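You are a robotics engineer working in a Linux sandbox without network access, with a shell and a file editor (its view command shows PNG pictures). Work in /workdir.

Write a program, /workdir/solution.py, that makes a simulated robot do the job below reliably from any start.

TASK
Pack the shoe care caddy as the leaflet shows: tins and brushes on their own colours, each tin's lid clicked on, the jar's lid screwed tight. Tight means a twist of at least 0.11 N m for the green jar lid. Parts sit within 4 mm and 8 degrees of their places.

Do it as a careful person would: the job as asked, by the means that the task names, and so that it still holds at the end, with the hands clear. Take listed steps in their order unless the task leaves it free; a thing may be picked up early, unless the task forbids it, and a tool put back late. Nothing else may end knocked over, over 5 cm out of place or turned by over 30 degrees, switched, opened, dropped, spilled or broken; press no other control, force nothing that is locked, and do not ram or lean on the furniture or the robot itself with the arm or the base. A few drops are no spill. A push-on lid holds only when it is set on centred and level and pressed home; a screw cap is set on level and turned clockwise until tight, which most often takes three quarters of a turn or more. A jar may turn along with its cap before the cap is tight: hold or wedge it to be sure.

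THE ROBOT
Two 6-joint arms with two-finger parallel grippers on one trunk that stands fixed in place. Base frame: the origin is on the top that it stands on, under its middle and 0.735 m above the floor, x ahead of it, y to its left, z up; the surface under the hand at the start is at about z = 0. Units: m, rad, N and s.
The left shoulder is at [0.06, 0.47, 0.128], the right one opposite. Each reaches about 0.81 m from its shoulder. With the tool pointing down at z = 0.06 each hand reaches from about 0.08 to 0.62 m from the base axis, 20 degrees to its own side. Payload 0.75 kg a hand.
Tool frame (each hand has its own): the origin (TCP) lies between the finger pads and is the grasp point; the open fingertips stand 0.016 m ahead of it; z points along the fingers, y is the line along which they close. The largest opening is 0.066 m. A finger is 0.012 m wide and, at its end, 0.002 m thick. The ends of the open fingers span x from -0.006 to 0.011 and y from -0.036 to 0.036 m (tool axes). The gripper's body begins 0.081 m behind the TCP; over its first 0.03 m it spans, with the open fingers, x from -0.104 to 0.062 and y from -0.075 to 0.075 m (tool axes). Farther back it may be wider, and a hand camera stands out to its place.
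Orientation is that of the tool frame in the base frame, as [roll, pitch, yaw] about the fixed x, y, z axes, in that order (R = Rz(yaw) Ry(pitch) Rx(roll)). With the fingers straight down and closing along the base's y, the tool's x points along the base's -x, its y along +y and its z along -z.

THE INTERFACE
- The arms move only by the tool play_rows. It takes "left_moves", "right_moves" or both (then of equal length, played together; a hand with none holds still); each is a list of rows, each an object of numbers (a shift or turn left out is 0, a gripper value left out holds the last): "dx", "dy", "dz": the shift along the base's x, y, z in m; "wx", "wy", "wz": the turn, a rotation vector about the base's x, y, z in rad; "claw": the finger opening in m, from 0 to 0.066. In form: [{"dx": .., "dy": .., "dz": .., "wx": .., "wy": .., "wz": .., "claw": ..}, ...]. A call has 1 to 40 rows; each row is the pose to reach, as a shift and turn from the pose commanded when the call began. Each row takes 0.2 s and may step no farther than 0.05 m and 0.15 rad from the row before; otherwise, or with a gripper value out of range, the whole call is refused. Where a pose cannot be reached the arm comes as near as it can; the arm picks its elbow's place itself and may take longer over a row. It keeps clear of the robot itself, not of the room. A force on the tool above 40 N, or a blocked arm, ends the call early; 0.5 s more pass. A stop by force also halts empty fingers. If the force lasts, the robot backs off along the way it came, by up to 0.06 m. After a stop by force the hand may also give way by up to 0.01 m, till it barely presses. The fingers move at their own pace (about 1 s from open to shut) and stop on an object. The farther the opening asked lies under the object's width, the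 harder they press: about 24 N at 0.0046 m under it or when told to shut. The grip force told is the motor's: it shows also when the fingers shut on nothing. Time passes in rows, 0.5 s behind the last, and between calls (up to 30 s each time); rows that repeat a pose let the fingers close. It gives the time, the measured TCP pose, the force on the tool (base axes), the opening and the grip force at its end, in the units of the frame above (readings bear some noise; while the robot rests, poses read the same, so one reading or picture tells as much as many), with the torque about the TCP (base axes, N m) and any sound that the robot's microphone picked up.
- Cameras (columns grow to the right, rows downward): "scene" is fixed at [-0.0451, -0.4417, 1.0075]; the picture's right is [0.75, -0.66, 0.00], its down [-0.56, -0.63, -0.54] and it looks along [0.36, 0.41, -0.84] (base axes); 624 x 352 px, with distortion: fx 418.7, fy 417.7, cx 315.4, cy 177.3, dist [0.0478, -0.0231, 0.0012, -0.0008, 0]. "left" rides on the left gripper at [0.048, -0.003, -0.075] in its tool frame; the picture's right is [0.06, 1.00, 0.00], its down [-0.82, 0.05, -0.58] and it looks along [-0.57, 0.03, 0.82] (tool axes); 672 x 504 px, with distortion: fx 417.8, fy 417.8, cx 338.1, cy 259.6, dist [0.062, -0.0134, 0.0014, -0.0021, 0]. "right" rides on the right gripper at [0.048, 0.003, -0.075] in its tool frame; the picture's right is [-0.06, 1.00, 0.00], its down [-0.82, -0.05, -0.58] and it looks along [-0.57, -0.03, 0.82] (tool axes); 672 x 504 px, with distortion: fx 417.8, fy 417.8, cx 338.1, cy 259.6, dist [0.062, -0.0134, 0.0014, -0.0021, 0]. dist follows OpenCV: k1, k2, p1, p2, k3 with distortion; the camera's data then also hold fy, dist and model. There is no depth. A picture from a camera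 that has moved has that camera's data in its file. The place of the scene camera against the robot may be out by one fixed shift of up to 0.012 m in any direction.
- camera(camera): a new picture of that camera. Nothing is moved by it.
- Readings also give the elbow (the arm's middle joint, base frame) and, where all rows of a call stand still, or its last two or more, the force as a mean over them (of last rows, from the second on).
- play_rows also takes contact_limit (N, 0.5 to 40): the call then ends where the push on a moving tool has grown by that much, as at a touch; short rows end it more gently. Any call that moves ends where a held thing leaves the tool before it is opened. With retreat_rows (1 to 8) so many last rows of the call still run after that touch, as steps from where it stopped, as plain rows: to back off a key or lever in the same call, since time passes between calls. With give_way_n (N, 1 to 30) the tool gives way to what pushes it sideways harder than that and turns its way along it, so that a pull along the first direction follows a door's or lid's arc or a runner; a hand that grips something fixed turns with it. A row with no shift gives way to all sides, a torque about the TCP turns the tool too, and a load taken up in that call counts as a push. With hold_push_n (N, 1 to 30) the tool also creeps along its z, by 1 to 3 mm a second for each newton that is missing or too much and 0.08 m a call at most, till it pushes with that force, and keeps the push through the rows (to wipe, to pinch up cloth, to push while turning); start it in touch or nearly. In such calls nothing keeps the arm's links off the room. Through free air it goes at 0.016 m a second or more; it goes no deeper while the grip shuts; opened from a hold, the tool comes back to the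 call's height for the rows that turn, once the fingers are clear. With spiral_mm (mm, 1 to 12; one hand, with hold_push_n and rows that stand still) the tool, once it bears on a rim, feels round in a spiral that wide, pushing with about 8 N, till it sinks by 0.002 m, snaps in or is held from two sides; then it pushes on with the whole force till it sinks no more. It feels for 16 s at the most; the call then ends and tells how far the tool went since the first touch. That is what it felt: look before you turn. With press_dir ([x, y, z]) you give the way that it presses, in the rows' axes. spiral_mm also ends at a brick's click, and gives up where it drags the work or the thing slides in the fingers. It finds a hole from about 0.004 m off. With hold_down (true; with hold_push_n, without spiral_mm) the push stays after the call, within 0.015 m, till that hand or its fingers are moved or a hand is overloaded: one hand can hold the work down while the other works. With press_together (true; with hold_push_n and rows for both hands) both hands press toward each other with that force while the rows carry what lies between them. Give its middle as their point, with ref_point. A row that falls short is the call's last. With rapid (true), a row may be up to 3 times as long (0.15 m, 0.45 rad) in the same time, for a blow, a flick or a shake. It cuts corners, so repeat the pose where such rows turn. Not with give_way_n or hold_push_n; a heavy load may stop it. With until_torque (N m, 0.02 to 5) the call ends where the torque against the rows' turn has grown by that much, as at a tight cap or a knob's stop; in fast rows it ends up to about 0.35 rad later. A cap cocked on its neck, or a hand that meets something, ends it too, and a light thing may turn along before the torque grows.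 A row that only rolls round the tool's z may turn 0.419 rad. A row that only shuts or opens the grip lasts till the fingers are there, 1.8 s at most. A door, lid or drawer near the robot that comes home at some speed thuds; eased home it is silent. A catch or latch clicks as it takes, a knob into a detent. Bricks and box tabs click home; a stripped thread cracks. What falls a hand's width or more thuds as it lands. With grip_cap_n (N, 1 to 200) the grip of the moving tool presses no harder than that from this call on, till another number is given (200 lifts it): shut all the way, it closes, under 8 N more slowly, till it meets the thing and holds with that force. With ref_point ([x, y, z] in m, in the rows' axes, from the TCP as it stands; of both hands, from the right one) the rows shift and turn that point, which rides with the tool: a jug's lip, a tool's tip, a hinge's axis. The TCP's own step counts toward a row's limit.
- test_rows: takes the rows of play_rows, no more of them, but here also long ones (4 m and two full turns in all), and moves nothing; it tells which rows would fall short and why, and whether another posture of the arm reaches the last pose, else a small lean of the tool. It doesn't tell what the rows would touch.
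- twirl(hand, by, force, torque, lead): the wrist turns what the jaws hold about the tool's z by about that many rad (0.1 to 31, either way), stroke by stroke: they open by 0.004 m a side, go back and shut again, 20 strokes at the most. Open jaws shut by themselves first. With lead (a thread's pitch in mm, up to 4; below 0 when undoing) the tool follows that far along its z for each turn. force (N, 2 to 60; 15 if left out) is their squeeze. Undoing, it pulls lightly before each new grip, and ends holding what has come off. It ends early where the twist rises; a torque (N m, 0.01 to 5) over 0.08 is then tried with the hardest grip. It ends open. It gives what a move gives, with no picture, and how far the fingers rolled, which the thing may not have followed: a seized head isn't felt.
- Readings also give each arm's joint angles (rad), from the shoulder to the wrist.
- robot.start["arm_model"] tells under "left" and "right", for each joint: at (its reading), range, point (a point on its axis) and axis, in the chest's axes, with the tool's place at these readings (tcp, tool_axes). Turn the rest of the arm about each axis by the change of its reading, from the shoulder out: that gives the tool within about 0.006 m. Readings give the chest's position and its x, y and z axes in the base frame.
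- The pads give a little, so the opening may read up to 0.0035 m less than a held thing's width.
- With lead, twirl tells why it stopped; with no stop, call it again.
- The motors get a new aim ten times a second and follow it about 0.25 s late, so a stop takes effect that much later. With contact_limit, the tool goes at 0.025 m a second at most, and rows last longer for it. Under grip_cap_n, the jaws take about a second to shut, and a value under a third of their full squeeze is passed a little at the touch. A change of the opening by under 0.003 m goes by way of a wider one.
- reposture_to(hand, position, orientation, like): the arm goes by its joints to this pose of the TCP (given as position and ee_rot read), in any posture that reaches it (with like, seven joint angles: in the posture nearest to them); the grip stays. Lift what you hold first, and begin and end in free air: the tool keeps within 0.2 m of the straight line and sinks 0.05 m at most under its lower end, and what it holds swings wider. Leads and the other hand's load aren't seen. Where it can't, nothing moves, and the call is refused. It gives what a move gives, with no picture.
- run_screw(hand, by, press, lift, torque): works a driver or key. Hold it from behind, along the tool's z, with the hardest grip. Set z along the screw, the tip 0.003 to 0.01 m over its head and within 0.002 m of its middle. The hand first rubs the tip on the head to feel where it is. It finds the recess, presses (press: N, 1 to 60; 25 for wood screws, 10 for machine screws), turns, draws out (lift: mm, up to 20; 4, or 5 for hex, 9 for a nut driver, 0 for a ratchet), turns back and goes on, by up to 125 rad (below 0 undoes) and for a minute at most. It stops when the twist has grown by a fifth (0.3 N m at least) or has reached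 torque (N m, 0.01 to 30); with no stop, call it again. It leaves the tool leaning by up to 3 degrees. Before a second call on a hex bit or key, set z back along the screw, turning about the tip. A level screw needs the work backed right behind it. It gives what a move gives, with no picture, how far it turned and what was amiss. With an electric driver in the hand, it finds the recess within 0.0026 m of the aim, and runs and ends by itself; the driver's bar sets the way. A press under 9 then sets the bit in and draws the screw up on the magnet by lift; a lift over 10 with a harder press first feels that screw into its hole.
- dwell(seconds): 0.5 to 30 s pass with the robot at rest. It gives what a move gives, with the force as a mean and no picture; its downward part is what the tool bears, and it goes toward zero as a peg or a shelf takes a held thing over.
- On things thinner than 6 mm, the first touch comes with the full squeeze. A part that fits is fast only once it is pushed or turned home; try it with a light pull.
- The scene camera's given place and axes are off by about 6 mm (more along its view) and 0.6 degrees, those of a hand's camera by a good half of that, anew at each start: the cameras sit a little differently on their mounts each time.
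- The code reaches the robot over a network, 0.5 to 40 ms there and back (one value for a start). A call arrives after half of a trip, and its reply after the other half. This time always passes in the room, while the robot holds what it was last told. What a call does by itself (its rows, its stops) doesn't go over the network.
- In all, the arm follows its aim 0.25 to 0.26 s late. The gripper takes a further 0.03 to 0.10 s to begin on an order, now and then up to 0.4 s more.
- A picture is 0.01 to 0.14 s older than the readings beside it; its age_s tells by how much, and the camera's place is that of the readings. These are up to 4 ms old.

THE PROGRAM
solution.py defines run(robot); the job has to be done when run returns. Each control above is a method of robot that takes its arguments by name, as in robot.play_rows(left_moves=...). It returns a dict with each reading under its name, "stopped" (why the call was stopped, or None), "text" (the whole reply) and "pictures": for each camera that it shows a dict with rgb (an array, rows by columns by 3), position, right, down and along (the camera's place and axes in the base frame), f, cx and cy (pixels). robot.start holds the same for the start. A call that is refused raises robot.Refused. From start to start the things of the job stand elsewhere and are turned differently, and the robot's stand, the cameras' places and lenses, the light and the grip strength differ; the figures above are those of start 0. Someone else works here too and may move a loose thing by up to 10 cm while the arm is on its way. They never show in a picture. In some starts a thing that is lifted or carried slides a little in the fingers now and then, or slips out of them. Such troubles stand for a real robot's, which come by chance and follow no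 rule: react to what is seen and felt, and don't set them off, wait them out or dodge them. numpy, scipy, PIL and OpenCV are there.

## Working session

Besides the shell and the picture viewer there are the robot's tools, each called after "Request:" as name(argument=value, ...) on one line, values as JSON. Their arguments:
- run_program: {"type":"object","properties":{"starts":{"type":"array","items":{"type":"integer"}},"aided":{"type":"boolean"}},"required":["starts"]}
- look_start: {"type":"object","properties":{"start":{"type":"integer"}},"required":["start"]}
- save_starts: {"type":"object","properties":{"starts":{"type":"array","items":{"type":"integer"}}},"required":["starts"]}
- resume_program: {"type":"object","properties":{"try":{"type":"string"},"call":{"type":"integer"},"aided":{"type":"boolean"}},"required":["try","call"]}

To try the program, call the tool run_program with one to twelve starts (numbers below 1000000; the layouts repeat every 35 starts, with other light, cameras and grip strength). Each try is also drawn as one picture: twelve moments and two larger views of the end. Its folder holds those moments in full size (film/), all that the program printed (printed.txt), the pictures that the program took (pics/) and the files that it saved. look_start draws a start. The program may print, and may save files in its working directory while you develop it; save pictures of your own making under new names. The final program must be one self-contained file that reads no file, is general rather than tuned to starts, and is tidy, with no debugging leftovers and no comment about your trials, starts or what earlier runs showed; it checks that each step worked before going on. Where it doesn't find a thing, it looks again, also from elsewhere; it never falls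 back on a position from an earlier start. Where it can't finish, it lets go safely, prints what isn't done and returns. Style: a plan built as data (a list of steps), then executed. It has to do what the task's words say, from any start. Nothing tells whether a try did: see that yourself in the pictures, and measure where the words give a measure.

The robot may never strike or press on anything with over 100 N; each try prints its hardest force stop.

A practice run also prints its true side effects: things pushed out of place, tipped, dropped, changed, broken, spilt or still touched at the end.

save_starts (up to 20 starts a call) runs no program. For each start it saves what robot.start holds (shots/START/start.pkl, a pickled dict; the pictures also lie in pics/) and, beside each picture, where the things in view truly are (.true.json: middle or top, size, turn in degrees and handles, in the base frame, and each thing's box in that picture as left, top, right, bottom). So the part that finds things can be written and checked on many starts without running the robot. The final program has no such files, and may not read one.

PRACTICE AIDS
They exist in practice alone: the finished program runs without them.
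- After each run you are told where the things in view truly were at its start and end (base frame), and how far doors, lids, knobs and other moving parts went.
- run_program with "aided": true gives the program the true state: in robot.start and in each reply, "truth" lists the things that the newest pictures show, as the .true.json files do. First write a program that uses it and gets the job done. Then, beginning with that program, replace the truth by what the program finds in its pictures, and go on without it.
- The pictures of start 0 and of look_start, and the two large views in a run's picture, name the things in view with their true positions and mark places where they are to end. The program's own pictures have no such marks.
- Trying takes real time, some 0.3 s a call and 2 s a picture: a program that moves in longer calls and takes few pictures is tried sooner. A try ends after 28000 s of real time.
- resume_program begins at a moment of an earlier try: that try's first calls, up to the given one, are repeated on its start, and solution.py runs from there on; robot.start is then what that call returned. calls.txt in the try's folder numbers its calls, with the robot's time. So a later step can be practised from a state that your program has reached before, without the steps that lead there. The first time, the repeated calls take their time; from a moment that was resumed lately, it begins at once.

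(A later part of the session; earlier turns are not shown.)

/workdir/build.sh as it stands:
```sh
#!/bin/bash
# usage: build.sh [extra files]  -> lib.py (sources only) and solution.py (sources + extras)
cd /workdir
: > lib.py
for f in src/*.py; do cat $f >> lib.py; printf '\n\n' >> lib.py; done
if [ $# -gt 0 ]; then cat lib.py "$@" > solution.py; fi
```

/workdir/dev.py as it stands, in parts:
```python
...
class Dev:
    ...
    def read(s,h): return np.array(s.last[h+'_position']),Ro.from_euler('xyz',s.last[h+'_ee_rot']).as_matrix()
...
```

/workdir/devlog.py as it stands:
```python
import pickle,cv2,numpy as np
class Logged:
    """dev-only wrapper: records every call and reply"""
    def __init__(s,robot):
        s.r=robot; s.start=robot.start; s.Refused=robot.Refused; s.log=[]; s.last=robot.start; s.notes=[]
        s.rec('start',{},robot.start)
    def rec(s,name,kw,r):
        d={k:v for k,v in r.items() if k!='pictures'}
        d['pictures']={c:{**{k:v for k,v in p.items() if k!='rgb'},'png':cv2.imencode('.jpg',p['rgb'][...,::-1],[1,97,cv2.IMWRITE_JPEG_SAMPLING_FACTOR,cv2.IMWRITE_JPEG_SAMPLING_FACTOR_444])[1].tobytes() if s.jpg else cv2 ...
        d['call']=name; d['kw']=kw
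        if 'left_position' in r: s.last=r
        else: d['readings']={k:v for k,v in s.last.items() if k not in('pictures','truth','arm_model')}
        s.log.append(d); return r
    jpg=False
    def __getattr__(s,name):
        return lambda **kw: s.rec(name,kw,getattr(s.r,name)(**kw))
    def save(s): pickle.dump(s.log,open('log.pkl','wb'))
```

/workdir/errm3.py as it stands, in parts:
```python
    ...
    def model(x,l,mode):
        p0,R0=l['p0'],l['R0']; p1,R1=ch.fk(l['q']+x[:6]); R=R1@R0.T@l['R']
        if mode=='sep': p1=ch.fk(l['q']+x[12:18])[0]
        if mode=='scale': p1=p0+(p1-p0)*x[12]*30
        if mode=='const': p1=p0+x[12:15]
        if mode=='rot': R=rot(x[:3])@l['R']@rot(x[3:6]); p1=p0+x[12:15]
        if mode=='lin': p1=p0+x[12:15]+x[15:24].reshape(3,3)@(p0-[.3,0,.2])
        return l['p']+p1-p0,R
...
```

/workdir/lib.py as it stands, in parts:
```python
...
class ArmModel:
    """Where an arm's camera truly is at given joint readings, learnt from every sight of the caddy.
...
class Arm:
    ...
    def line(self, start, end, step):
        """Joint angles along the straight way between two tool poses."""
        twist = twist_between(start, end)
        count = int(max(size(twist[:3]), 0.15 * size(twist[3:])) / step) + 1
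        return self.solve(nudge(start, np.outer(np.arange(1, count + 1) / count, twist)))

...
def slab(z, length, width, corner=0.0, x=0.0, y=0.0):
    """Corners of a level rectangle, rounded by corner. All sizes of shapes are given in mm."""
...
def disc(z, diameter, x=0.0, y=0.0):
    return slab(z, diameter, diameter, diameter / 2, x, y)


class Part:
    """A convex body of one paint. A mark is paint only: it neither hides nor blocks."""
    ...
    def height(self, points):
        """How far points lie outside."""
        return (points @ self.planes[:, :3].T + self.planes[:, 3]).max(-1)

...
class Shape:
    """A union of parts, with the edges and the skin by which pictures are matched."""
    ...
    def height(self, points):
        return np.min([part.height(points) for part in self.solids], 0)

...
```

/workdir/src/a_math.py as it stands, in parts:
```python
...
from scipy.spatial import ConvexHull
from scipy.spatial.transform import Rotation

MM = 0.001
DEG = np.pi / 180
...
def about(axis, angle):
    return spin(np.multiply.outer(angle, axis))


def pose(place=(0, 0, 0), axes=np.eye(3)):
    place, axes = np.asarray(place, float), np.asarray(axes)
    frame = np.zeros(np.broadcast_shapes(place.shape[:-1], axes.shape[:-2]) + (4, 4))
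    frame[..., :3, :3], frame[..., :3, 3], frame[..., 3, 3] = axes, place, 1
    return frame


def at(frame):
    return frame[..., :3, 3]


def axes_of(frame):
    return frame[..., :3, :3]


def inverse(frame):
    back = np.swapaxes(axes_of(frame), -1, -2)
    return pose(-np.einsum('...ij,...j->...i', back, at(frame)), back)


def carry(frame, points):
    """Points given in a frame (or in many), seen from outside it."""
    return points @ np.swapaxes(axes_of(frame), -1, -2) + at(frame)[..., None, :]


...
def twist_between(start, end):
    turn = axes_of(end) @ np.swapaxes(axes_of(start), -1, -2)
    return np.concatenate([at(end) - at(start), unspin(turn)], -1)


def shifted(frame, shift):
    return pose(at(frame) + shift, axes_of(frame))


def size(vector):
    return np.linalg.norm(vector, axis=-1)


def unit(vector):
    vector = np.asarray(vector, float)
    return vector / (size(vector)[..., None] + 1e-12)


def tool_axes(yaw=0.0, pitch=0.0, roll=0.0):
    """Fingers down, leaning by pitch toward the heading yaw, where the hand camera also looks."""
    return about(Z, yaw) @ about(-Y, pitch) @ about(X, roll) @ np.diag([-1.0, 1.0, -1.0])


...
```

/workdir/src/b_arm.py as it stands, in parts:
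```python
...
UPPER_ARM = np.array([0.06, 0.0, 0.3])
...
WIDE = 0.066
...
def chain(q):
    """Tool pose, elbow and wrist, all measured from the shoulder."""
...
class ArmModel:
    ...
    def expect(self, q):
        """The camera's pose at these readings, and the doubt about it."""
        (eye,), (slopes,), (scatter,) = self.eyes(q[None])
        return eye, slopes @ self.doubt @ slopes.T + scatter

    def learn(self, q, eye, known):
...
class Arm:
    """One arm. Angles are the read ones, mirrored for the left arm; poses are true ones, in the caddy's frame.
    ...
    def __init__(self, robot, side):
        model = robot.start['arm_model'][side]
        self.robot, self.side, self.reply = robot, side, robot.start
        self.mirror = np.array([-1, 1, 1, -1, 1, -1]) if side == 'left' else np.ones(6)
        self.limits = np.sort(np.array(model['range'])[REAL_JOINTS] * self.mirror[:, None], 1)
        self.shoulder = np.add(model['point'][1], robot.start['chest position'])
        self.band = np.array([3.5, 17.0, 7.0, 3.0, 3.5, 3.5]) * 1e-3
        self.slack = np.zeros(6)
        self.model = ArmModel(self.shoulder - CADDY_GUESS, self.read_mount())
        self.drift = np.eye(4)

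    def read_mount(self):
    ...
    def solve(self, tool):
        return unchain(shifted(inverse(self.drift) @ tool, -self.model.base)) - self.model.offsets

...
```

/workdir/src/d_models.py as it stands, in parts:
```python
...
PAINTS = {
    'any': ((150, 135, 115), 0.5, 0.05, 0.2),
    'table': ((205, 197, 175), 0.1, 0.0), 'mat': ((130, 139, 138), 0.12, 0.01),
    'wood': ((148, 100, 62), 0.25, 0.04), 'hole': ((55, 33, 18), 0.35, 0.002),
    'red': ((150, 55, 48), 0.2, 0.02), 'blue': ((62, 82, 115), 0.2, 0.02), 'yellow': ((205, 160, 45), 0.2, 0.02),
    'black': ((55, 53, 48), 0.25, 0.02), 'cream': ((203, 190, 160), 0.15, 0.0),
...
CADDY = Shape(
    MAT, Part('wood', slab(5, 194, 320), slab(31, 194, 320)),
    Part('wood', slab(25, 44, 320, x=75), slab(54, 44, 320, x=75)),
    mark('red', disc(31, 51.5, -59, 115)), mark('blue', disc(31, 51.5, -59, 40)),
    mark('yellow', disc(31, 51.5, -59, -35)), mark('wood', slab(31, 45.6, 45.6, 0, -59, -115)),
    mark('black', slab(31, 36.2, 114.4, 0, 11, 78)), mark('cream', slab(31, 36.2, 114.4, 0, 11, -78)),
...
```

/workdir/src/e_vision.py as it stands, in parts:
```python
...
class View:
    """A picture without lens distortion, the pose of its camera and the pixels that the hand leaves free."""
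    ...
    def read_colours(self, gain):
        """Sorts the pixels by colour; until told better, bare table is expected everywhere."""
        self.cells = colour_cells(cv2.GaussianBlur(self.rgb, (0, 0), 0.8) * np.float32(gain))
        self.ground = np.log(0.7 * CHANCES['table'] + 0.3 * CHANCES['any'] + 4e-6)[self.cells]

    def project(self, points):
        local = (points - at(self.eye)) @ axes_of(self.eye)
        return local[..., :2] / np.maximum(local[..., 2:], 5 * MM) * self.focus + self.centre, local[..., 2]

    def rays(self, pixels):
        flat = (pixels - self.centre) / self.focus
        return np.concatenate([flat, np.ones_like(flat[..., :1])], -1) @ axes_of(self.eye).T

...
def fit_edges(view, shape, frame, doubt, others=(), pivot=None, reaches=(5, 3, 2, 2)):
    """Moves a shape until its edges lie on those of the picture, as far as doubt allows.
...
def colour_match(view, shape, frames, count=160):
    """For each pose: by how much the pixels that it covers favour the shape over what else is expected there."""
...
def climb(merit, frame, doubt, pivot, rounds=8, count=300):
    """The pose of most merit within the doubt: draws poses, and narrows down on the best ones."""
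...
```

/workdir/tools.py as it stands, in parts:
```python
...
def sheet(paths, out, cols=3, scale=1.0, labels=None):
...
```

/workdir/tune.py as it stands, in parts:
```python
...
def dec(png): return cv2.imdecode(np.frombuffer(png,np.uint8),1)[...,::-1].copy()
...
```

View /workdir/v/a.png

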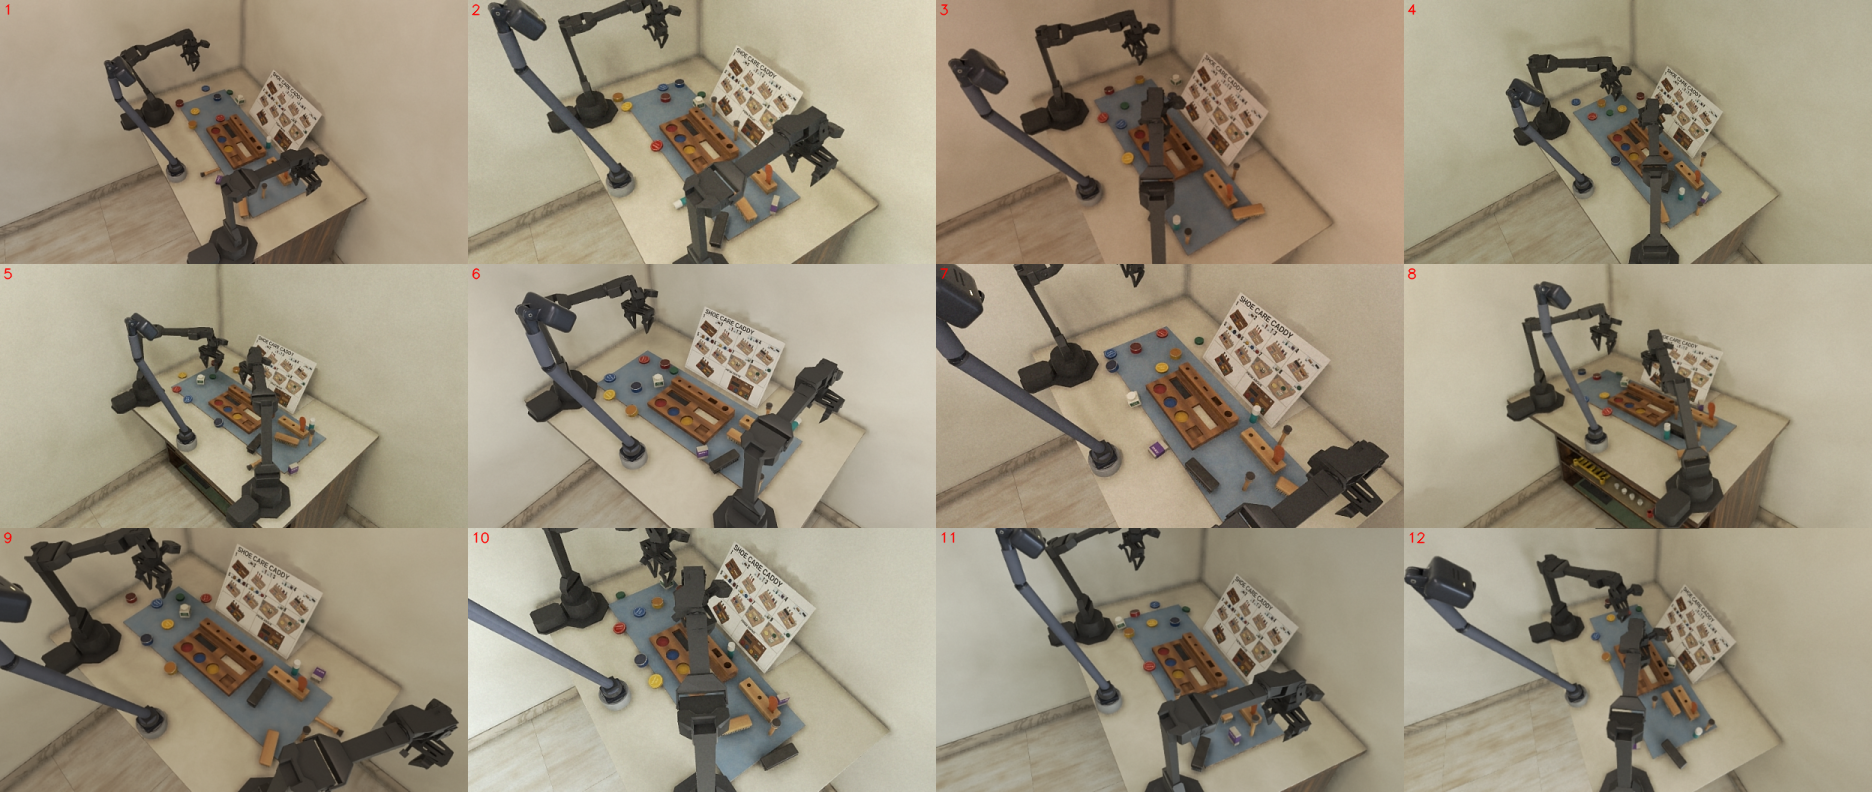

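```bash
cd /workdir && cat >> src/d_models.py <<'E'

TABLE = Shape(Part('table', slab(-30, 802, 1205, x=-9, y=2.5), slab(0, 802, 1205, x=-9, y=2.5)), spacing=0.1)
WALLS = Shape(Part('table', slab(0, 1200, 200, y=705), slab(900, 1200, 200, y=705)),
              Part('table', slab(0, 200, 1600, x=492), slab(900, 200, 1600, x=492)), spacing=0.2)
LEAFLET = Shape(Part('any', slab(0, 194, 422, x=284), slab(266, 8, 422, x=284)), spacing=0.05)
POLE = Shape(Part('any', disc(0, 110), disc(650, 110), disc(650, 110, x=-200)), spacing=0.1)
PEDESTAL = Shape(Part('any', slab(0, 206, 206, 50), slab(25, 206, 206, 50)),
                 Part('any', disc(0, 150), disc(100, 150)), spacing=0.1)
E
cat > src/f_room.py <<'E'
# ---------------------------------------------------------------- keeping clear

def balls(start, end, count):
    """A row of balls, each x, y, z and radius in mm."""
    return np.linspace(start, end, count) * MM


FINGER_BALLS = np.vstack([balls((2, 4, 10, 8), (2, 20, -70, 25), 8)])
PALM_BALLS = np.vstack([balls((x, -50, z, 32), (x, 50, z, 32), 4) for x in (-75, -40, 0, 35) for z in (-108, -140)]
                       + [balls((0, 0, -170, 45), (0, 0, -200, 45), 2)])
ARM_RADII = np.r_[[0.06] * 4, [0.045] * 5]
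ROOMY = 0.03


def hand_balls(opening):
    finger = FINGER_BALLS + [0, opening / 2, 0, 0]
    return np.vstack([finger, finger * [1, -1, 1, 1], PALM_BALLS])


def body_balls(arm, q, hand):
    """Centres (pose, ball, xyz) and radii of the balls that wrap an arm and the given ones at its tool."""
    q = np.atleast_2d(q) + arm.model.offsets
    tool, elbow, wrist = chain(q)
    corner = about(Z, q[:, 0]) @ about(Y, q[:, 1]) @ Z * UPPER_ARM[2]
    links = [0.6 * corner, 0.8 * corner, corner, elbow] + list(np.linspace(elbow, wrist, 7)[1:-1])
    centres = np.concatenate([carry(tool, hand[:, :3]), np.stack(links, 1)], 1) + arm.model.base
    return centres.astype(np.float32), np.r_[hand[:, 3], ARM_RADII].astype(np.float32)


def gaps_to(bodies, centres, radii):
    """For each pose and each body (a shape and its pose): the room left to the balls, up to ROOMY."""
    gaps = np.full((len(centres), len(bodies)), ROOMY)
    low, high = (np.moveaxis(centres + side * (radii[:, None] + ROOMY), -1, 0).copy() for side in (-1, 1))
    least, most = low.min((1, 2)), high.max((1, 2))
    for index, (shape, frame) in enumerate(bodies):
        back = inverse(frame)
        for part in shape.solids:
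            corners = carry(frame, part.corners)
            start, end = corners.min(0), corners.max(0)
            if (start > most).any() or (end < least).any():
                continue
            near = low[2] < end[2]
            for axis in (0, 1):
                near &= (low[axis] < end[axis]) & (high[axis] > start[axis])
            poses, which = np.nonzero(near)
            np.minimum.at(gaps[:, index], poses, part.height(carry(back, centres[poses, which])) - radii[which])
    return gaps


def gap_between(centres, radii, other_centres, other_radii):
    """For each pose: the room left to one set of balls that stands still."""
    gaps = np.full(len(centres), ROOMY)
    middle = other_centres.mean(0)
    reach = (size(other_centres - middle) + other_radii).max() + ROOMY
    poses, which = np.nonzero(size(centres - middle) - radii < reach)
    if len(poses):
        apart = (cdist(centres[poses, which], other_centres) - other_radii).min(1) - radii[which]
        np.minimum.at(gaps, poses, apart)
    return gaps


def strain(arm, q):
    """How ill a posture suits fine work: near a joint's end, a straight elbow or a straight wrist; inf if barred."""
    room = np.minimum(q - arm.limits[:, 0], arm.limits[:, 1] - q).min(-1)
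    true = q + arm.model.offsets
    margins = np.stack([room - 0.03, true[..., 2] - 0.4, true[..., 4] - 0.2], -1)
    cost = (np.maximum(1 - margins / [0.15, 0.45, 0.5], 0) ** 2).sum(-1) + 0.25 * true[..., 3] ** 2
    return np.where((margins > 0).all(-1), cost, np.inf)


def stride(first, second):
    """Roughly how far the hand or any corner of it travels between two postures."""
    return size((second - first) * [0.5, 0.5, 0.4, 0.22, 0.22, 0.12])


def through(stops, step):
    """Joint angles along straight runs between stops, without the first."""
    return np.vstack([np.linspace(start, end, int(stride(start, end) / step) + 2)[1:]
                      for start, end in zip(stops, stops[1:])])
E
sed -i 's/^from scipy.spatial.transform import Rotation/from scipy.spatial.distance import cdist\nfrom scipy.spatial.transform import Rotation/' src/a_math.py
cat > src/g_cell.py <<'E'
# ---------------------------------------------------------------- the work cell

class Trouble(Exception):
    """A step did not go as meant; it may be tried anew."""


class Cell:
    """The two arms, what is known of the room around them, and moving and looking in it."""

    def __init__(self, robot):
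        self.robot = robot
        self.arms = [Arm(robot, side) for side in ('left', 'right')]
        self.things, self.views = [], []

    def other(self, arm):
        return self.arms[arm is self.arms[0]]

    def bodies(self, without=()):
        """Everything that stands still, as shapes and their poses."""
        feet = [arm.model.base * [1, 1, 0] for arm in self.arms]
        fixed = [(shape, np.eye(4)) for shape in (TABLE, WALLS, LEAFLET, CADDY)]
        fixed += [(POLE, pose(np.mean(feet, 0) - 0.06 * X))] + [(PEDESTAL, pose(foot)) for foot in feet]
        return fixed + [(thing.shape, thing.frame) for thing in self.things
                        if thing.frame is not None and thing not in without]

    def gaps(self, arm, q, hand, without=()):
        """Room left at each posture: to each body and, last, to the other arm."""
        centres, radii = body_balls(arm, q, hand)
        other = self.other(arm)
        other_centres, other_radii = body_balls(other, other.q, hand_balls(WIDE))
        return np.c_[gaps_to(self.bodies(without), centres, radii),
                     gap_between(centres, radii, other_centres[0], other_radii)]

    def route(self, arm, goal, hand):
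        """A clear way by the joints to a posture: direct, else by way of raised hands; None if there is none."""
        start = arm.q
        needed = np.minimum(self.gaps(arm, [start, goal], hand) - 2 * MM, 0.02)

        def raised(q):
            stops = [q, *(arm.solve(shifted(arm.tool(q), height * Z)) for height in (0.04, 0.08, 0.13, 0.2)),
                     q - [0, 0.2, 0, 0, 0, 0], q - [0, 0.3, 0.25, 0, 0, 0], np.r_[q[0], arm.rest[1:]], arm.rest]
            return [stop for stop in stops if stop is q or strain(arm, stop) < np.inf]

        def clear(path):
            past = np.minimum(stride(path[:, None], np.array([start, goal])), 0.1)
            least = (needed + 0.15 * np.maximum(past - 0.02, 0)[..., None]).min(1)
            return (self.gaps(arm, path, hand) >= np.minimum(least, 0.018)).all()

        ups, downs = ([stop for stop in raised(end) if clear(through([end, stop], 0.01))] for end in (start, goal))
        ways = [[start, up, down, goal] for up in ups for down in downs]
        for stops in sorted(ways, key=lambda way: stride(np.array(way[:-1]), np.array(way[1:])).sum()):
            if clear(through(stops[1:3], 0.012)):
                return through(stops, 0.03)
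        return None

    def travel(self, arm, goal, claw=None):
        path = self.route(arm, goal, hand_balls(max(claw or 0, arm.opening)))
        if path is None:
            raise Trouble('no clear way')
        if arm.follow(path, claw=claw):
            raise Trouble('stopped on the way')

    def look(self, arm):
        """Takes a picture, and learns from the caddy in it where the camera is."""
        picture = self.robot.camera(camera=arm.side)['pictures'][arm.side]
        eye, doubt = arm.model.expect(arm.q)
        view = View(picture, eye)
        mask = np.zeros(view.free.shape, np.uint8)
        for side in (1, -1):
            centres = carry(eye @ inverse(arm.model.mount), (FINGER_BALLS[:, :3] + Y * arm.opening / 2) * [1, side, 1])
            for (pixel, depth), radius in zip(zip(*view.project(centres)), FINGER_BALLS[:, 3]):
                cv2.circle(mask, tuple(np.clip(pixel, -3000, 3000).astype(int).tolist()), int(418 * radius / max(depth, 0.02)) + 12, 1, -1)
        view.free &= mask == 0
        if arm.gain is None:
            pixels = view.rgb[view.free][::7].astype(float)
            low, high = np.percentile(pixels.sum(1), [82, 95])
            arm.gain = PAINTS['table'][0] / np.median(pixels[(pixels.sum(1) >= low) & (pixels.sum(1) <= high)], 0)
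        view.read_colours(arm.gain)
        slopes = view.slopes(np.tile(view.rays(view.centre) * 0.3 + at(eye), (2, 1)), np.eye(2), at(eye))
        blur = np.sqrt(np.trace(slopes @ doubt @ slopes.T))
        for attempt in range(4 if blur > 4 else 1):
            frame = np.eye(4)
            if blur > 4:
                frame = climb(lambda frames: colour_match(view, CADDY, frames, 1500), frame, doubt * (1 + attempt),
                              at(eye), 12, 200)[1]
            frame, known, share = fit_edges(view, CADDY, frame, 4 * doubt, (), at(eye), (12, 8, 8, 5, 3, 2, 2)[4 * (blur < 2):])
            if share > 0.78:
                break
        view.info = (blur, share, twist_between(eye, inverse(frame) @ eye))
        if share > 0.78:
            arm.model.learn(arm.q, inverse(frame) @ eye, known)
            view.eye = inverse(frame) @ eye
        self.views.append(view)
        return view
E
python3 - <<'E'
p='/workdir/src/b_arm.py'; s=open(p).read()
s=s.replace("        self.drift = np.eye(4)\n","        self.drift, self.gain = np.eye(4), None\n        self.rest = np.array([0.3, -0.15, 1.45, 0.0, 1.75, 0.0]) * [self.mirror[0], 1, 1, 1, 1, 1]\n")
open(p,'w').write(s)
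E
cat > exp2.py <<'E'
import sys; sys.path.insert(0,'/workdir')
from devlog import Logged
import pickle
def aimed(arm,target,dist,yaw,tilt,pix=(0,-0.12)):
    """tool pose whose camera sees target from dist; tilt = angle of the line of sight from straight down"""
    M=arm.model.mount; ray=axes_of(M)@unit(np.r_[pix,1]); off=np.arctan2(-ray[0],ray[2])
    R=tool_axes(yaw,tilt-off); return pose(np.array(target)-R@(at(M)+ray*dist),R)
def run(robot):
    robot=Logged(robot); C=Cell(robot); L,R=C.arms; out=[]
    def shot(A,tag):
        V=C.look(A); print(A.side,tag,round(V.info[0],1),round(V.info[1],2),(V.info[2]*1e3).round(1))
        out.append(dict(tag=tag,side=A.side,i=len(robot.log)-1,eye=V.eye,q=[a.q for a in C.arms],op=[a.opening for a in C.arms]))
    try:
        for A in (R,L): C.travel(A,A.rest)
        for A in (L,R):
            sg=-1 if A is L else 1
            for tgt,d,yaw,tilt in [((0,0,.03),.38,20,30),((0,0,.03),.33,90,30),((0,0,.03),.3,-30,25),((0,-.05,.03),.3,50,50),((0,-.1,.03),.27,140,25),((0,-.1,.03),.35,-70,25),((0,.0,.03),.22,10,45),((0,.05,.03),.25,70,25)]:
                q=A.solve(aimed(A,np.array(tgt)*[1,sg,1],d,sg*yaw*DEG,tilt*DEG))
                if not strain(A,q)<np.inf or C.gaps(A,q,hand_balls(WIDE)).min()<.02: print('skip',yaw,q.round(2)); continue
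                C.travel(A,q); shot(A,'cal')
            C.travel(A,A.rest)
        P=np.array([-.06,-.07,.2])
        for claw in (0.066,0.0):
            for roll in (0,90,-90,170,45):
                T=pose(P,tool_axes(50*DEG,60*DEG)@about(Z,roll*DEG)); q=R.solve(T)
                if not strain(R,q)<np.inf: print('skip roll',roll,q); continue
                C.travel(R,q,claw); shot(R,'self')
                for yaw,tilt,d in ((-45,60,.24),(-80,35,.22)):
                    q=L.solve(aimed(L,at(T)-.06*T[:3,2],d+.06,yaw*DEG,tilt*DEG))
                    if not strain(L,q)<np.inf or C.gaps(L,q,hand_balls(WIDE)).min()<.025: print('skip',yaw,q.round(2)); continue
                    C.travel(L,q); shot(L,'other')
    finally:
        pickle.dump((out,[(a.model.errors,a.model.first_base,a.model.first_mount) for a in C.arms]),open('out.pkl','wb')); robot.save()
E
./build.sh exp2.py; cat > fake.py <<'E'
import pickle,numpy as np,sys,cv2
import solution as S
class Fake:
    Refused=Exception
    def __init__(s,k): s.start=pickle.load(open(f'/workdir/shots/{k}/start.pkl','rb'))
    def camera(s,camera): return dict(pictures={camera:s.start['pictures'][camera]})
def follow(self,path,**kw):
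    q=np.zeros(7); q[S.REAL_JOINTS]=np.atleast_2d(path)[-1]*self.mirror; self.reply=dict(self.reply,**{self.side+'_joint angles':q})
S.Arm.follow=follow
class V: info=(0,0,np.zeros(6)); eye=None
S.Cell.look=lambda s,a:V
import os; os.chdir('/tmp'); S.run(Fake(int(sys.argv[1])))
E
python3 fake.py 5 | grep -v '0 0 \['
```

```text
skip -30 [nan nan nan nan nan nan]
skip 50 [-1.12 -0.26  2.09  0.11  0.94 -0.3 ]
skip -70 [nan nan nan nan nan nan]
skip -30 [nan nan nan nan nan nan]
skip -70 [nan nan nan nan nan nan]
skip -45 [-1.64  0.13  1.13  0.41  1.51 -0.81]
skip -80 [nan nan nan nan nan nan]
skip -45 [-1.64  0.13  1.13  0.41  1.51 -0.81]
skip -80 [nan nan nan nan nan nan]
skip -45 [-1.64  0.13  1.13  0.41  1.51 -0.81]
skip -80 [nan nan nan nan nan nan]
skip -45 [-1.64  0.13  1.13  0.41  1.51 -0.81]
skip -80 [nan nan nan nan nan nan]
skip -45 [-1.64  0.13  1.13  0.41  1.51 -0.81]
skip -80 [nan nan nan nan nan nan]
skip -45 [-1.64  0.13  1.13  0.41  1.51 -0.81]
skip -80 [nan nan nan nan nan nan]
skip -45 [-1.64  0.13  1.13  0.41  1.51 -0.81]
skip -80 [nan nan nan nan nan nan]
skip -45 [-1.64  0.13  1.13  0.41  1.51 -0.81]
skip -80 [nan nan nan nan nan nan]
skip -45 [-1.64  0.13  1.13  0.41  1.51 -0.81]
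skip -80 [nan nan nan nan nan nan]
skip -45 [-1.64  0.13  1.13  0.41  1.51 -0.81]
skip -80 [nan nan nan nan nan nan]
```

```bash
cd /workdir && sed -i 's/P=np.array(\[-.06,-.07,.2\])/P=np.array([.03,-.05,.2])/; s/((-45,60,.24),(-80,35,.22))/((-60,65,.2),(-110,55,.19))/' exp2.py && ./build.sh exp2.py && python3 fake.py 5 | grep -v '0 0 \[' ; python3 fake.py 4 | grep -v '0 0 \[' | head -8
```

```text
skip -30 [nan nan nan nan nan nan]
skip 50 [-1.12 -0.26  2.09  0.11  0.94 -0.3 ]
skip -70 [nan nan nan nan nan nan]
skip -30 [nan nan nan nan nan nan]
skip -70 [nan nan nan nan nan nan]
skip roll 0 [ 0.98976269  0.03764752  1.96486523 -0.82091618  0.13870943  0.87485162]
skip roll 90 [ 0.98976269  0.03764752  1.96486523 -0.82091618  0.13870943  2.44564795]
skip roll -90 [ 0.98976269  0.03764752  1.96486523 -0.82091618  0.13870943 -0.6959447 ]
skip roll 170 [ 0.98976269  0.03764752  1.96486523 -0.82091618  0.13870943 -2.44127395]
skip roll 45 [ 0.98976269  0.03764752  1.96486523 -0.82091618  0.13870943  1.66024979]
skip roll 0 [ 0.98976269  0.03764752  1.96486523 -0.82091618  0.13870943  0.87485162]
skip roll 90 [ 0.98976269  0.03764752  1.96486523 -0.82091618  0.13870943  2.44564795]
skip roll -90 [ 0.98976269  0.03764752  1.96486523 -0.82091618  0.13870943 -0.6959447 ]
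skip roll 170 [ 0.98976269  0.03764752  1.96486523 -0.82091618  0.13870943 -2.44127395]
skip roll 45 [ 0.98976269  0.03764752  1.96486523 -0.82091618  0.13870943  1.66024979]
skip -30 [nan nan nan nan nan nan]
skip 50 [-1.13 -0.25  2.08  0.12  0.94 -0.31]
skip -70 [nan nan nan nan nan nan]
skip -30 [nan nan nan nan nan nan]
skip -70 [nan nan nan nan nan nan]
skip roll 0 [ 0.98968645  0.03725456  1.96609503 -0.82501493  0.13808958  0.8789577 ]
skip roll 90 [ 0.98968645  0.03725456  1.96609503 -0.82501493  0.13808958  2.44975403]
skip roll -90 [ 0.98968645  0.03725456  1.96609503 -0.82501493  0.13808958 -0.69183862]
```

```bash
cd /workdir && sed -i 's/tool_axes(50\*DEG,60\*DEG)@/tool_axes(55*DEG,15*DEG)@/; s/P=np.array(\[.03,-.05,.2\])/P=np.array([.0,-.09,.13])/; s/((-60,65,.2),(-110,55,.19))/((-60,80,.22),(-100,65,.2))/; s/for roll in (0,90,-90,170,45)/for roll in (0,90,-90,165,45)/' exp2.py && ./build.sh exp2.py && python3 fake.py 5 | grep -v '0 0 \[' ; python3 fake.py 4 | grep -v '0 0 \[' | head -8
```

```text
skip -30 [nan nan nan nan nan nan]
skip 50 [-1.12 -0.26  2.09  0.11  0.94 -0.3 ]
skip -70 [nan nan nan nan nan nan]
skip -30 [nan nan nan nan nan nan]
skip -70 [nan nan nan nan nan nan]
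skip -60 [-1.27 -0.19  2.04  0.43  0.43 -0.53]
skip -60 [-1.27 -0.19  2.04  0.43  0.43 -0.53]
skip -60 [-1.27 -0.19  2.04  0.43  0.43 -0.53]
skip -60 [-1.27 -0.19  2.04  0.43  0.43 -0.53]
skip -60 [-1.27 -0.19  2.04  0.43  0.43 -0.53]
skip -60 [-1.27 -0.19  2.04  0.43  0.43 -0.53]
skip -60 [-1.27 -0.19  2.04  0.43  0.43 -0.53]
skip -60 [-1.27 -0.19  2.04  0.43  0.43 -0.53]
skip -60 [-1.27 -0.19  2.04  0.43  0.43 -0.53]
skip -60 [-1.27 -0.19  2.04  0.43  0.43 -0.53]
skip -30 [nan nan nan nan nan nan]
skip 50 [-1.13 -0.25  2.08  0.12  0.94 -0.31]
skip -70 [nan nan nan nan nan nan]
skip -30 [nan nan nan nan nan nan]
skip -70 [nan nan nan nan nan nan]
skip -60 [-1.27 -0.19  2.04  0.43  0.44 -0.54]
skip -60 [-1.27 -0.19  2.04  0.43  0.44 -0.54]
skip -60 [-1.27 -0.19  2.04  0.43  0.44 -0.54]
```

```bash
cd /workdir && sed -i 's/((-60,80,.22),(-100,65,.2))/((-68,82,.185),(-100,65,.2))/' exp2.py && ./build.sh exp2.py && python3 fake.py 13 | grep -v '0 0 \[' | tail -3
```

```text
skip -70 [nan nan nan nan nan nan]
skip -30 [nan nan nan nan nan nan]
skip -70 [nan nan nan nan nan nan]
```

Request:
run_program(starts=[13,5], aided=true)

```text
start 13: the program ran to its end; ended at 247 s after 90 calls; force stops 0; side effects: none; picture: runs/009_start13/film.png
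truly, at the start (base frame, m): red wax tin middle [0.447, 0.451, 0.019], turned -167.0 degrees; blue wax tin middle [0.385, 0.363, 0.019], turned 29.0 degrees; yellow wax tin middle [0.19, 0.314, 0.015], turned -172.0 degrees; shoe cream jar middle [0.614, 0.334, 0.025], turned 16.0 degrees; black travel brush middle [0.19, -0.251, 0.023], turned 58.0 degrees; beige travel brush middle [0.512, -0.252, 0.025], turned -90.0 degrees; dauber brush middle [0.38, -0.434, 0.052], turned -21.0 degrees; dauber brush middle [0.566, -0.198, 0.052], turned 122.0 degrees; pocket horn middle [0.449, -0.299, 0.072], turned -90.0 degrees; suede eraser middle [0.233, -0.354, 0.037], turned -82.0 degrees; proofing stick middle [0.279, -0.397, 0.047], turned -36.0 degrees; red wax lid middle [0.355, 0.481, 0.013], turned -134.0 degrees; blue wax lid middle [0.204, 0.231, 0.012], turned 71.0 degrees; yellow wax lid middle [0.256, 0.436, 0.013], turned -50.0 degrees; green jar lid middle [0.319, 0.236, 0.015], turned -180.0 degrees; shoe care caddy middle [0.358, 0.042, 0.031], turned -90.0 degrees
truly, at the end (base frame, m): red wax tin middle [0.447, 0.451, 0.019], turned -167.0 degrees; blue wax tin middle [0.385, 0.363, 0.019], turned 29.0 degrees; yellow wax tin middle [0.19, 0.314, 0.015], turned -172.0 degrees; shoe cream jar middle [0.614, 0.334, 0.025], turned 16.0 degrees; black travel brush middle [0.19, -0.251, 0.023], turned 58.0 degrees; beige travel brush middle [0.512, -0.252, 0.025], turned -90.0 degrees; dauber brush middle [0.38, -0.434, 0.052], turned -21.0 degrees; dauber brush middle [0.566, -0.198, 0.052], turned 122.0 degrees; pocket horn middle [0.449, -0.299, 0.072], turned -90.0 degrees; suede eraser middle [0.233, -0.354, 0.037], turned -82.0 degrees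; proofing stick middle [0.279, -0.397, 0.047], turned -36.0 degrees; red wax lid middle [0.355, 0.481, 0.013], turned -134.0 degrees; blue wax lid middle [0.204, 0.231, 0.012], turned 71.0 degrees; yellow wax lid middle [0.256, 0.436, 0.013], turned -50.0 degrees; green jar lid middle [0.319, 0.236, 0.015], turned -180.0 degrees; shoe care caddy middle [0.358, 0.042, 0.031], turned -90.0 degrees
left cal 92.3 0.96 [-19.3 -29.6   3.5  19.1  46.7   4.1]
left cal 13.0 0.96 [-1.6 -0.8 -1.3  3.3  7.4 -0.9]
left cal 5.0 0.97 [-1.6  3.6  1.2 -8.2 -2.6 -0.8]
left cal 2.9 0.97 [ 2.  -3.   0.3 -0.8  3.3  1.1]
left cal 1.8 0.95 [ 0.5  0.2 -1.2 -3.4  3.6 -2.2]
skip -70 [-1.02  0.72  0.31 -0.01  2.04 -2.25]
left cal 1.8 0.98 [-0.7 -0.4  0.   1.7  0.2 -2.4]
left cal 1.7 0.98 [-0.2 -0.1 -0.   0.6  0.1 -1.6]
right cal 92.8 0.93 [-32.3 -34.7  -5.4  21.8 -63.7  31.6]
right cal 11.2 0.93 [-4.   2.9  0.3 18.5 -0.4 -1.2]
skip -30 [nan nan nan nan nan nan]
right cal 4.6 0.95 [ 1.2  0.7  4.4  2.1  0.3 -3.6]
right cal 2.1 0.89 [-0.9  0.2 -0.  -1.6  2.8  2.3]
skip -70 [nan nan nan nan nan nan]
right cal 2.0 0.98 [ 1.1 -1.3 -0.9 -1.   2.1 -0.4]
skip 70 [nan nan nan nan nan nan]
right self 1.9 0.92 [ 0.2 -0.   0.1  1.3 -1.  -0.4]
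left other 2.0 0.78 [-1.3 -0.4  0.  -4.8  4.3 -4.1]
left other 1.9 0.87 [ 0.1  0.7 -1.6  2.1  4.2  0.3]
right self 1.7 0.93 [ 0.5 -0.8  0.8  0.6 -1.8 -2.6]
left other 1.9 0.79 [-1.6 -1.1  0.2 -3.6  3.9 -5.9]
left other 1.7 0.85 [ 0.6  0.4 -1.2  1.4  2.   2.5]
right self 1.7 0.87 [ 0.8 -0.3 -0.4 -0.9  2.6 -0.3]
left other 1.8 0.78 [-0.6 -0.9  1.1 -4.1 -0.2 -2.3]
left other 1.6 0.85 [-0.1 -0.5 -0.9 -0.   0.7 -0.4]
right self 1.4 0.94 [ 0.2 -0.8  0.3 -2.8 -2.4 -0.9]
left other 1.8 0.42 [-0.4 -0.2 -0.4  0.5 -0.8 -0.7]
left other 1.6 0.86 [ 0.1  0.1 -0.8  0.7  2.   0.4]
right self 1.7 0.96 [ 0.5 -0.1 -0.7 -1.4 -0.8  0. ]
left other 1.8 0.44 [-0.   0.5 -0.2  0.4 -2.1  0.4]
left other 1.6 0.84 [ 0.5 -0.  -0.9 -0.1  0.1 -0.3]
right self 1.8 0.91 [ 0.3  0.  -0.5  0.8  0.4 -1. ]
left other 1.8 0.79 [-0.9 -0.7  0.3 -2.8  1.8 -2.4]
left other 1.6 0.86 [ 0.4  0.3 -0.9  1.   0.4  1. ]
right self 1.5 0.93 [ 0.2 -0.1  0.  -0.5  0.6 -2.1]
left other 1.7 0.8 [-1.1 -0.8  0.7 -3.8  1.1 -2.9]
left other 1.5 0.88 [ 0.1  0.2 -0.2 -0.8 -0.2  1. ]
right self 1.5 0.71 [ 0.3 -0.2  0.1  0.5  0.1 -0.7]
left other 1.7 0.4 [-0.2 -0.  -0.2  0.6 -1.2 -0.7]
left other 1.5 0.85 [-0.2 -0.1 -0.6 -0.3  1.3  0.3]
right self 1.3 0.86 [ 0.4  0.1  0.5  0.8 -1.5 -1. ]
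left other 1.7 0.81 [-1.2 -0.9  0.5 -1.8 -0.3 -4.1]
left other 1.5 0.89 [ 0.4  0.4 -0.5  0.8 -0.2  1.5]
right self 1.6 0.91 [ 0.6 -0.2  0.4  0.8  0.6 -2.6]
left other 1.7 0.79 [-0.9 -0.7  0.6 -2.2 -0.4 -2.9]
left other 1.5 0.88 [ 0.4  0.3 -0.4  0.2 -0.5  1.9]

start 5: the program ran to its end; ended at 237 s after 86 calls; force stops 0; side effects: none; picture: runs/009_start5/film.png
truly, at the start (base frame, m): red wax tin middle [0.558, 0.442, 0.011], turned 24.0 degrees; blue wax tin middle [0.202, -0.004, 0.018], turned -56.0 degrees; yellow wax tin middle [0.605, 0.288, 0.011], turned -65.0 degrees; shoe cream jar middle [0.362, 0.341, 0.033], turned 43.0 degrees; black travel brush middle [0.233, -0.245, 0.025], turned 12.0 degrees; beige travel brush middle [0.358, -0.33, 0.025], turned -69.0 degrees; dauber brush middle [0.156, -0.324, 0.014], turned 82.0 degrees; dauber brush middle [0.424, -0.421, 0.06], turned -6.0 degrees; pocket horn middle [0.449, -0.349, 0.072], turned -90.0 degrees; suede eraser middle [0.238, -0.47, 0.029], turned 163.0 degrees; proofing stick middle [0.514, -0.361, 0.047], turned 120.0 degrees; red wax lid middle [0.214, 0.382, 0.013], turned 33.0 degrees; blue wax lid middle [0.206, 0.265, 0.013], turned 38.0 degrees; yellow wax lid middle [0.327, 0.481, 0.005], turned -99.0 degrees; green jar lid middle [0.446, 0.332, 0.015], turned -109.0 degrees; shoe care caddy middle [0.358, -0.008, 0.031], turned -90.0 degrees
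truly, at the end (base frame, m): red wax tin middle [0.558, 0.442, 0.011], turned 24.0 degrees; blue wax tin middle [0.202, -0.004, 0.018], turned -56.0 degrees; yellow wax tin middle [0.605, 0.288, 0.011], turned -65.0 degrees; shoe cream jar middle [0.362, 0.341, 0.033], turned 43.0 degrees; black travel brush middle [0.233, -0.245, 0.025], turned 12.0 degrees; beige travel brush middle [0.358, -0.33, 0.025], turned -69.0 degrees; dauber brush middle [0.156, -0.324, 0.014], turned 82.0 degrees; dauber brush middle [0.424, -0.421, 0.06], turned -6.0 degrees; pocket horn middle [0.449, -0.349, 0.072], turned -90.0 degrees; suede eraser middle [0.238, -0.47, 0.029], turned 163.0 degrees; proofing stick middle [0.514, -0.361, 0.047], turned 120.0 degrees; red wax lid middle [0.214, 0.382, 0.013], turned 33.0 degrees; blue wax lid middle [0.206, 0.265, 0.013], turned 38.0 degrees; yellow wax lid middle [0.327, 0.481, 0.005], turned -99.0 degrees; green jar lid middle [0.446, 0.332, 0.015], turned -109.0 degrees; shoe care caddy middle [0.358, -0.008, 0.031], turned -90.0 degrees
left cal 92.7 0.94 [-28.3   3.1   1.4 -31.1  19.5  82.1]
left cal 12.5 0.96 [ -4.4  -5.7  -1.6 -12.1   8.4   2.4]
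skip -30 [nan nan nan nan nan nan]
left cal 5.6 0.88 [ 2.1 -2.8  0.7 -2.4  1.7 -1.3]
left cal 2.0 0.93 [-0.1  0.4  0.1 -2.2 -1.3  1.5]
skip -70 [nan nan nan nan nan nan]
left cal 1.9 0.99 [-0.  -0.1 -0.1 -1.6 -3.2 -0.5]
skip 70 [nan nan nan nan nan nan]
right cal 92.4 0.91 [-29.    3.8   8.7  65.3 100.9 -31.9]
right cal 13.3 0.97 [-4.2 -1.3 -2.4  6.7  1.1 -0.8]
skip -30 [nan nan nan nan nan nan]
right cal 5.6 0.9 [-0.9  2.7  2.3 -5.4 -6.8  4. ]
right cal 2.2 0.91 [-0.1 -0.6 -0.8 -0.7  0.3 -3. ]
skip -70 [nan nan nan nan nan nan]
right cal 2.1 0.98 [-0.4  0.9  1.4  0.  -0.5  2.1]
skip 70 [ 1.07  0.88  0.35 -0.14  2.01 -0.23]
right self 1.9 0.94 [-0.4  0.6 -0.4 -0.6 -2.2  4.1]
left other 2.2 0.87 [-0.  -0.3 -0.3  0.6 -0.4  1.9]
left other 1.8 0.89 [ 0.2  0.1 -0.6  1.5  0.7  1.1]
right self 1.8 0.93 [-0.6  0.8 -0.1 -0.7  1.5  0.9]
left other 1.9 0.85 [-0.1 -0.2  0.  -0.  -0.6 -0. ]
left other 1.7 0.87 [ 0.  -0.7 -0.6  0.1  1.6  1. ]
right self 1.7 0.85 [-0.1  0.1 -0.3  0.4  1.7  3.1]
left other 1.9 0.86 [-0.  -0.2  0.4 -2.  -1.1  0.8]
left other 1.7 0.86 [ 0.  -0.4 -0.7  0.1  1.8 -0.2]
right self 1.4 0.8 [-0.4  0.1 -1.  -3.  -0.1  1.8]
left other 1.8 0.85 [-0.5 -0.3  0.3 -1.3 -1.4 -1. ]
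left other 1.6 0.89 [ 0.3  0.1 -0.8  1.   0.9  0.2]
right self 1.7 0.96 [ 0.1 -0.2 -0.3 -1.2  0.1  0.4]
left other 1.8 0.84 [-0.3 -0.2  0.3 -1.3 -1.  -0.7]
left other 1.6 0.85 [ 0.2  0.  -0.4 -0.4  1.   1.5]
right self 1.7 0.91 [-0.4  0.2 -0.2 -0.6 -0.4  2.2]
left other 1.8 0.87 [-0.6 -0.1 -0.1 -0.2  0.1 -1. ]
left other 1.6 0.87 [ 0.3  0.   0.3 -1.7 -0.2  1.1]
right self 1.5 0.91 [-0.7  0.4 -0.6 -2.   0.2  2.1]
left other 1.8 0.87 [-0.   0.1 -0.4  0.5  0.2  0.3]
left other 1.6 0.89 [ 0.3  0.2 -0.7  0.4  1.2  1.1]
right self 1.5 0.78 [-0.   0.2  0.2  0.9 -1.7  1.4]
left other 1.8 0.87 [-0.1  0.2 -0.2  0.3  0.3  0.7]
left other 1.6 0.87 [ 0.2  0.1 -0.8  1.1  0.4 -1. ]
right self 1.3 0.81 [-0.2  0.4  0.1 -0.3 -0.   1.2]
left other 1.8 0.87 [-0.3  0.1  0.2 -1.   0.  -0.2]
left other 1.6 0.92 [ 0.  -0.1 -0.1 -0.7 -0.4  0.6]
right self 1.6 0.73 [ 0.5  0.  -0.1 -1.2 -0.6  0.9]
left other 1.8 0.87 [-0.2 -0.1  0.4 -0.7 -1.9 -1. ]
left other 1.6 0.9 [-0.  -0.2 -0.3 -0.7  0.4  0. ]
```

```bash
cd /workdir && cat > g1.py <<'E'
from tune import *; from tools import sheet
def load(run):
    log=pickle.load(open(run+'/log.pkl','rb')); out,models=pickle.load(open(run+'/out.pkl','rb')); M=[]
    for e,b,m in models: a=ArmModel(b,m); a.errors=e; M.append(a)
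    R=[]
    for o in out:
        p=log[o['i']]['pictures'][o['side']]; V=View(dict(p,rgb=dec(p['png'])),o['eye']); V.o=o; V.M=M
        V.tool=shifted(chain(o['q'][1]+M[1].offsets)[0],M[1].base); R.append(V)
    return R
if __name__=='__main__':
    R=load('runs/009_start5'); print(R[0].M[1].errors*1e3,R[0].M[0].errors*1e3)
    O=[V for V in R if V.o['tag']=='other']; ims=[]
    for V in [O[i] for i in (0,2,4,6,10,12)]:
        im=(255*(V.rgb[...,::-1]/255.)**.55).astype(np.uint8).copy()
        for c,a in zip(((0,0,255),(0,255,0),(255,0,0)),np.eye(3)):
            u=V.project(carry(V.tool,np.array([[0,0,0],a*.02])))[0].astype(int); cv2.line(im,tuple(u[0].tolist()),tuple(u[1].tolist()),c,1)
        ims.append(im[::-1,::-1])
    sheet(ims,'v/a.png',3,1,['']*6)
E
python3 g1.py
```

```text
[-35.72  -5.44  -7.97 123.1  -18.61  31.77 -33.42   1.    -0.16  -2.17   0.69   1.94   3.48  -3.88   0.23] [  9.4    3.74  -9.72 -35.71 -12.26 -84.02 -33.06  11.03   0.73  -4.86  -0.97   2.67  -1.91 -11.33  -0.7 ]
```

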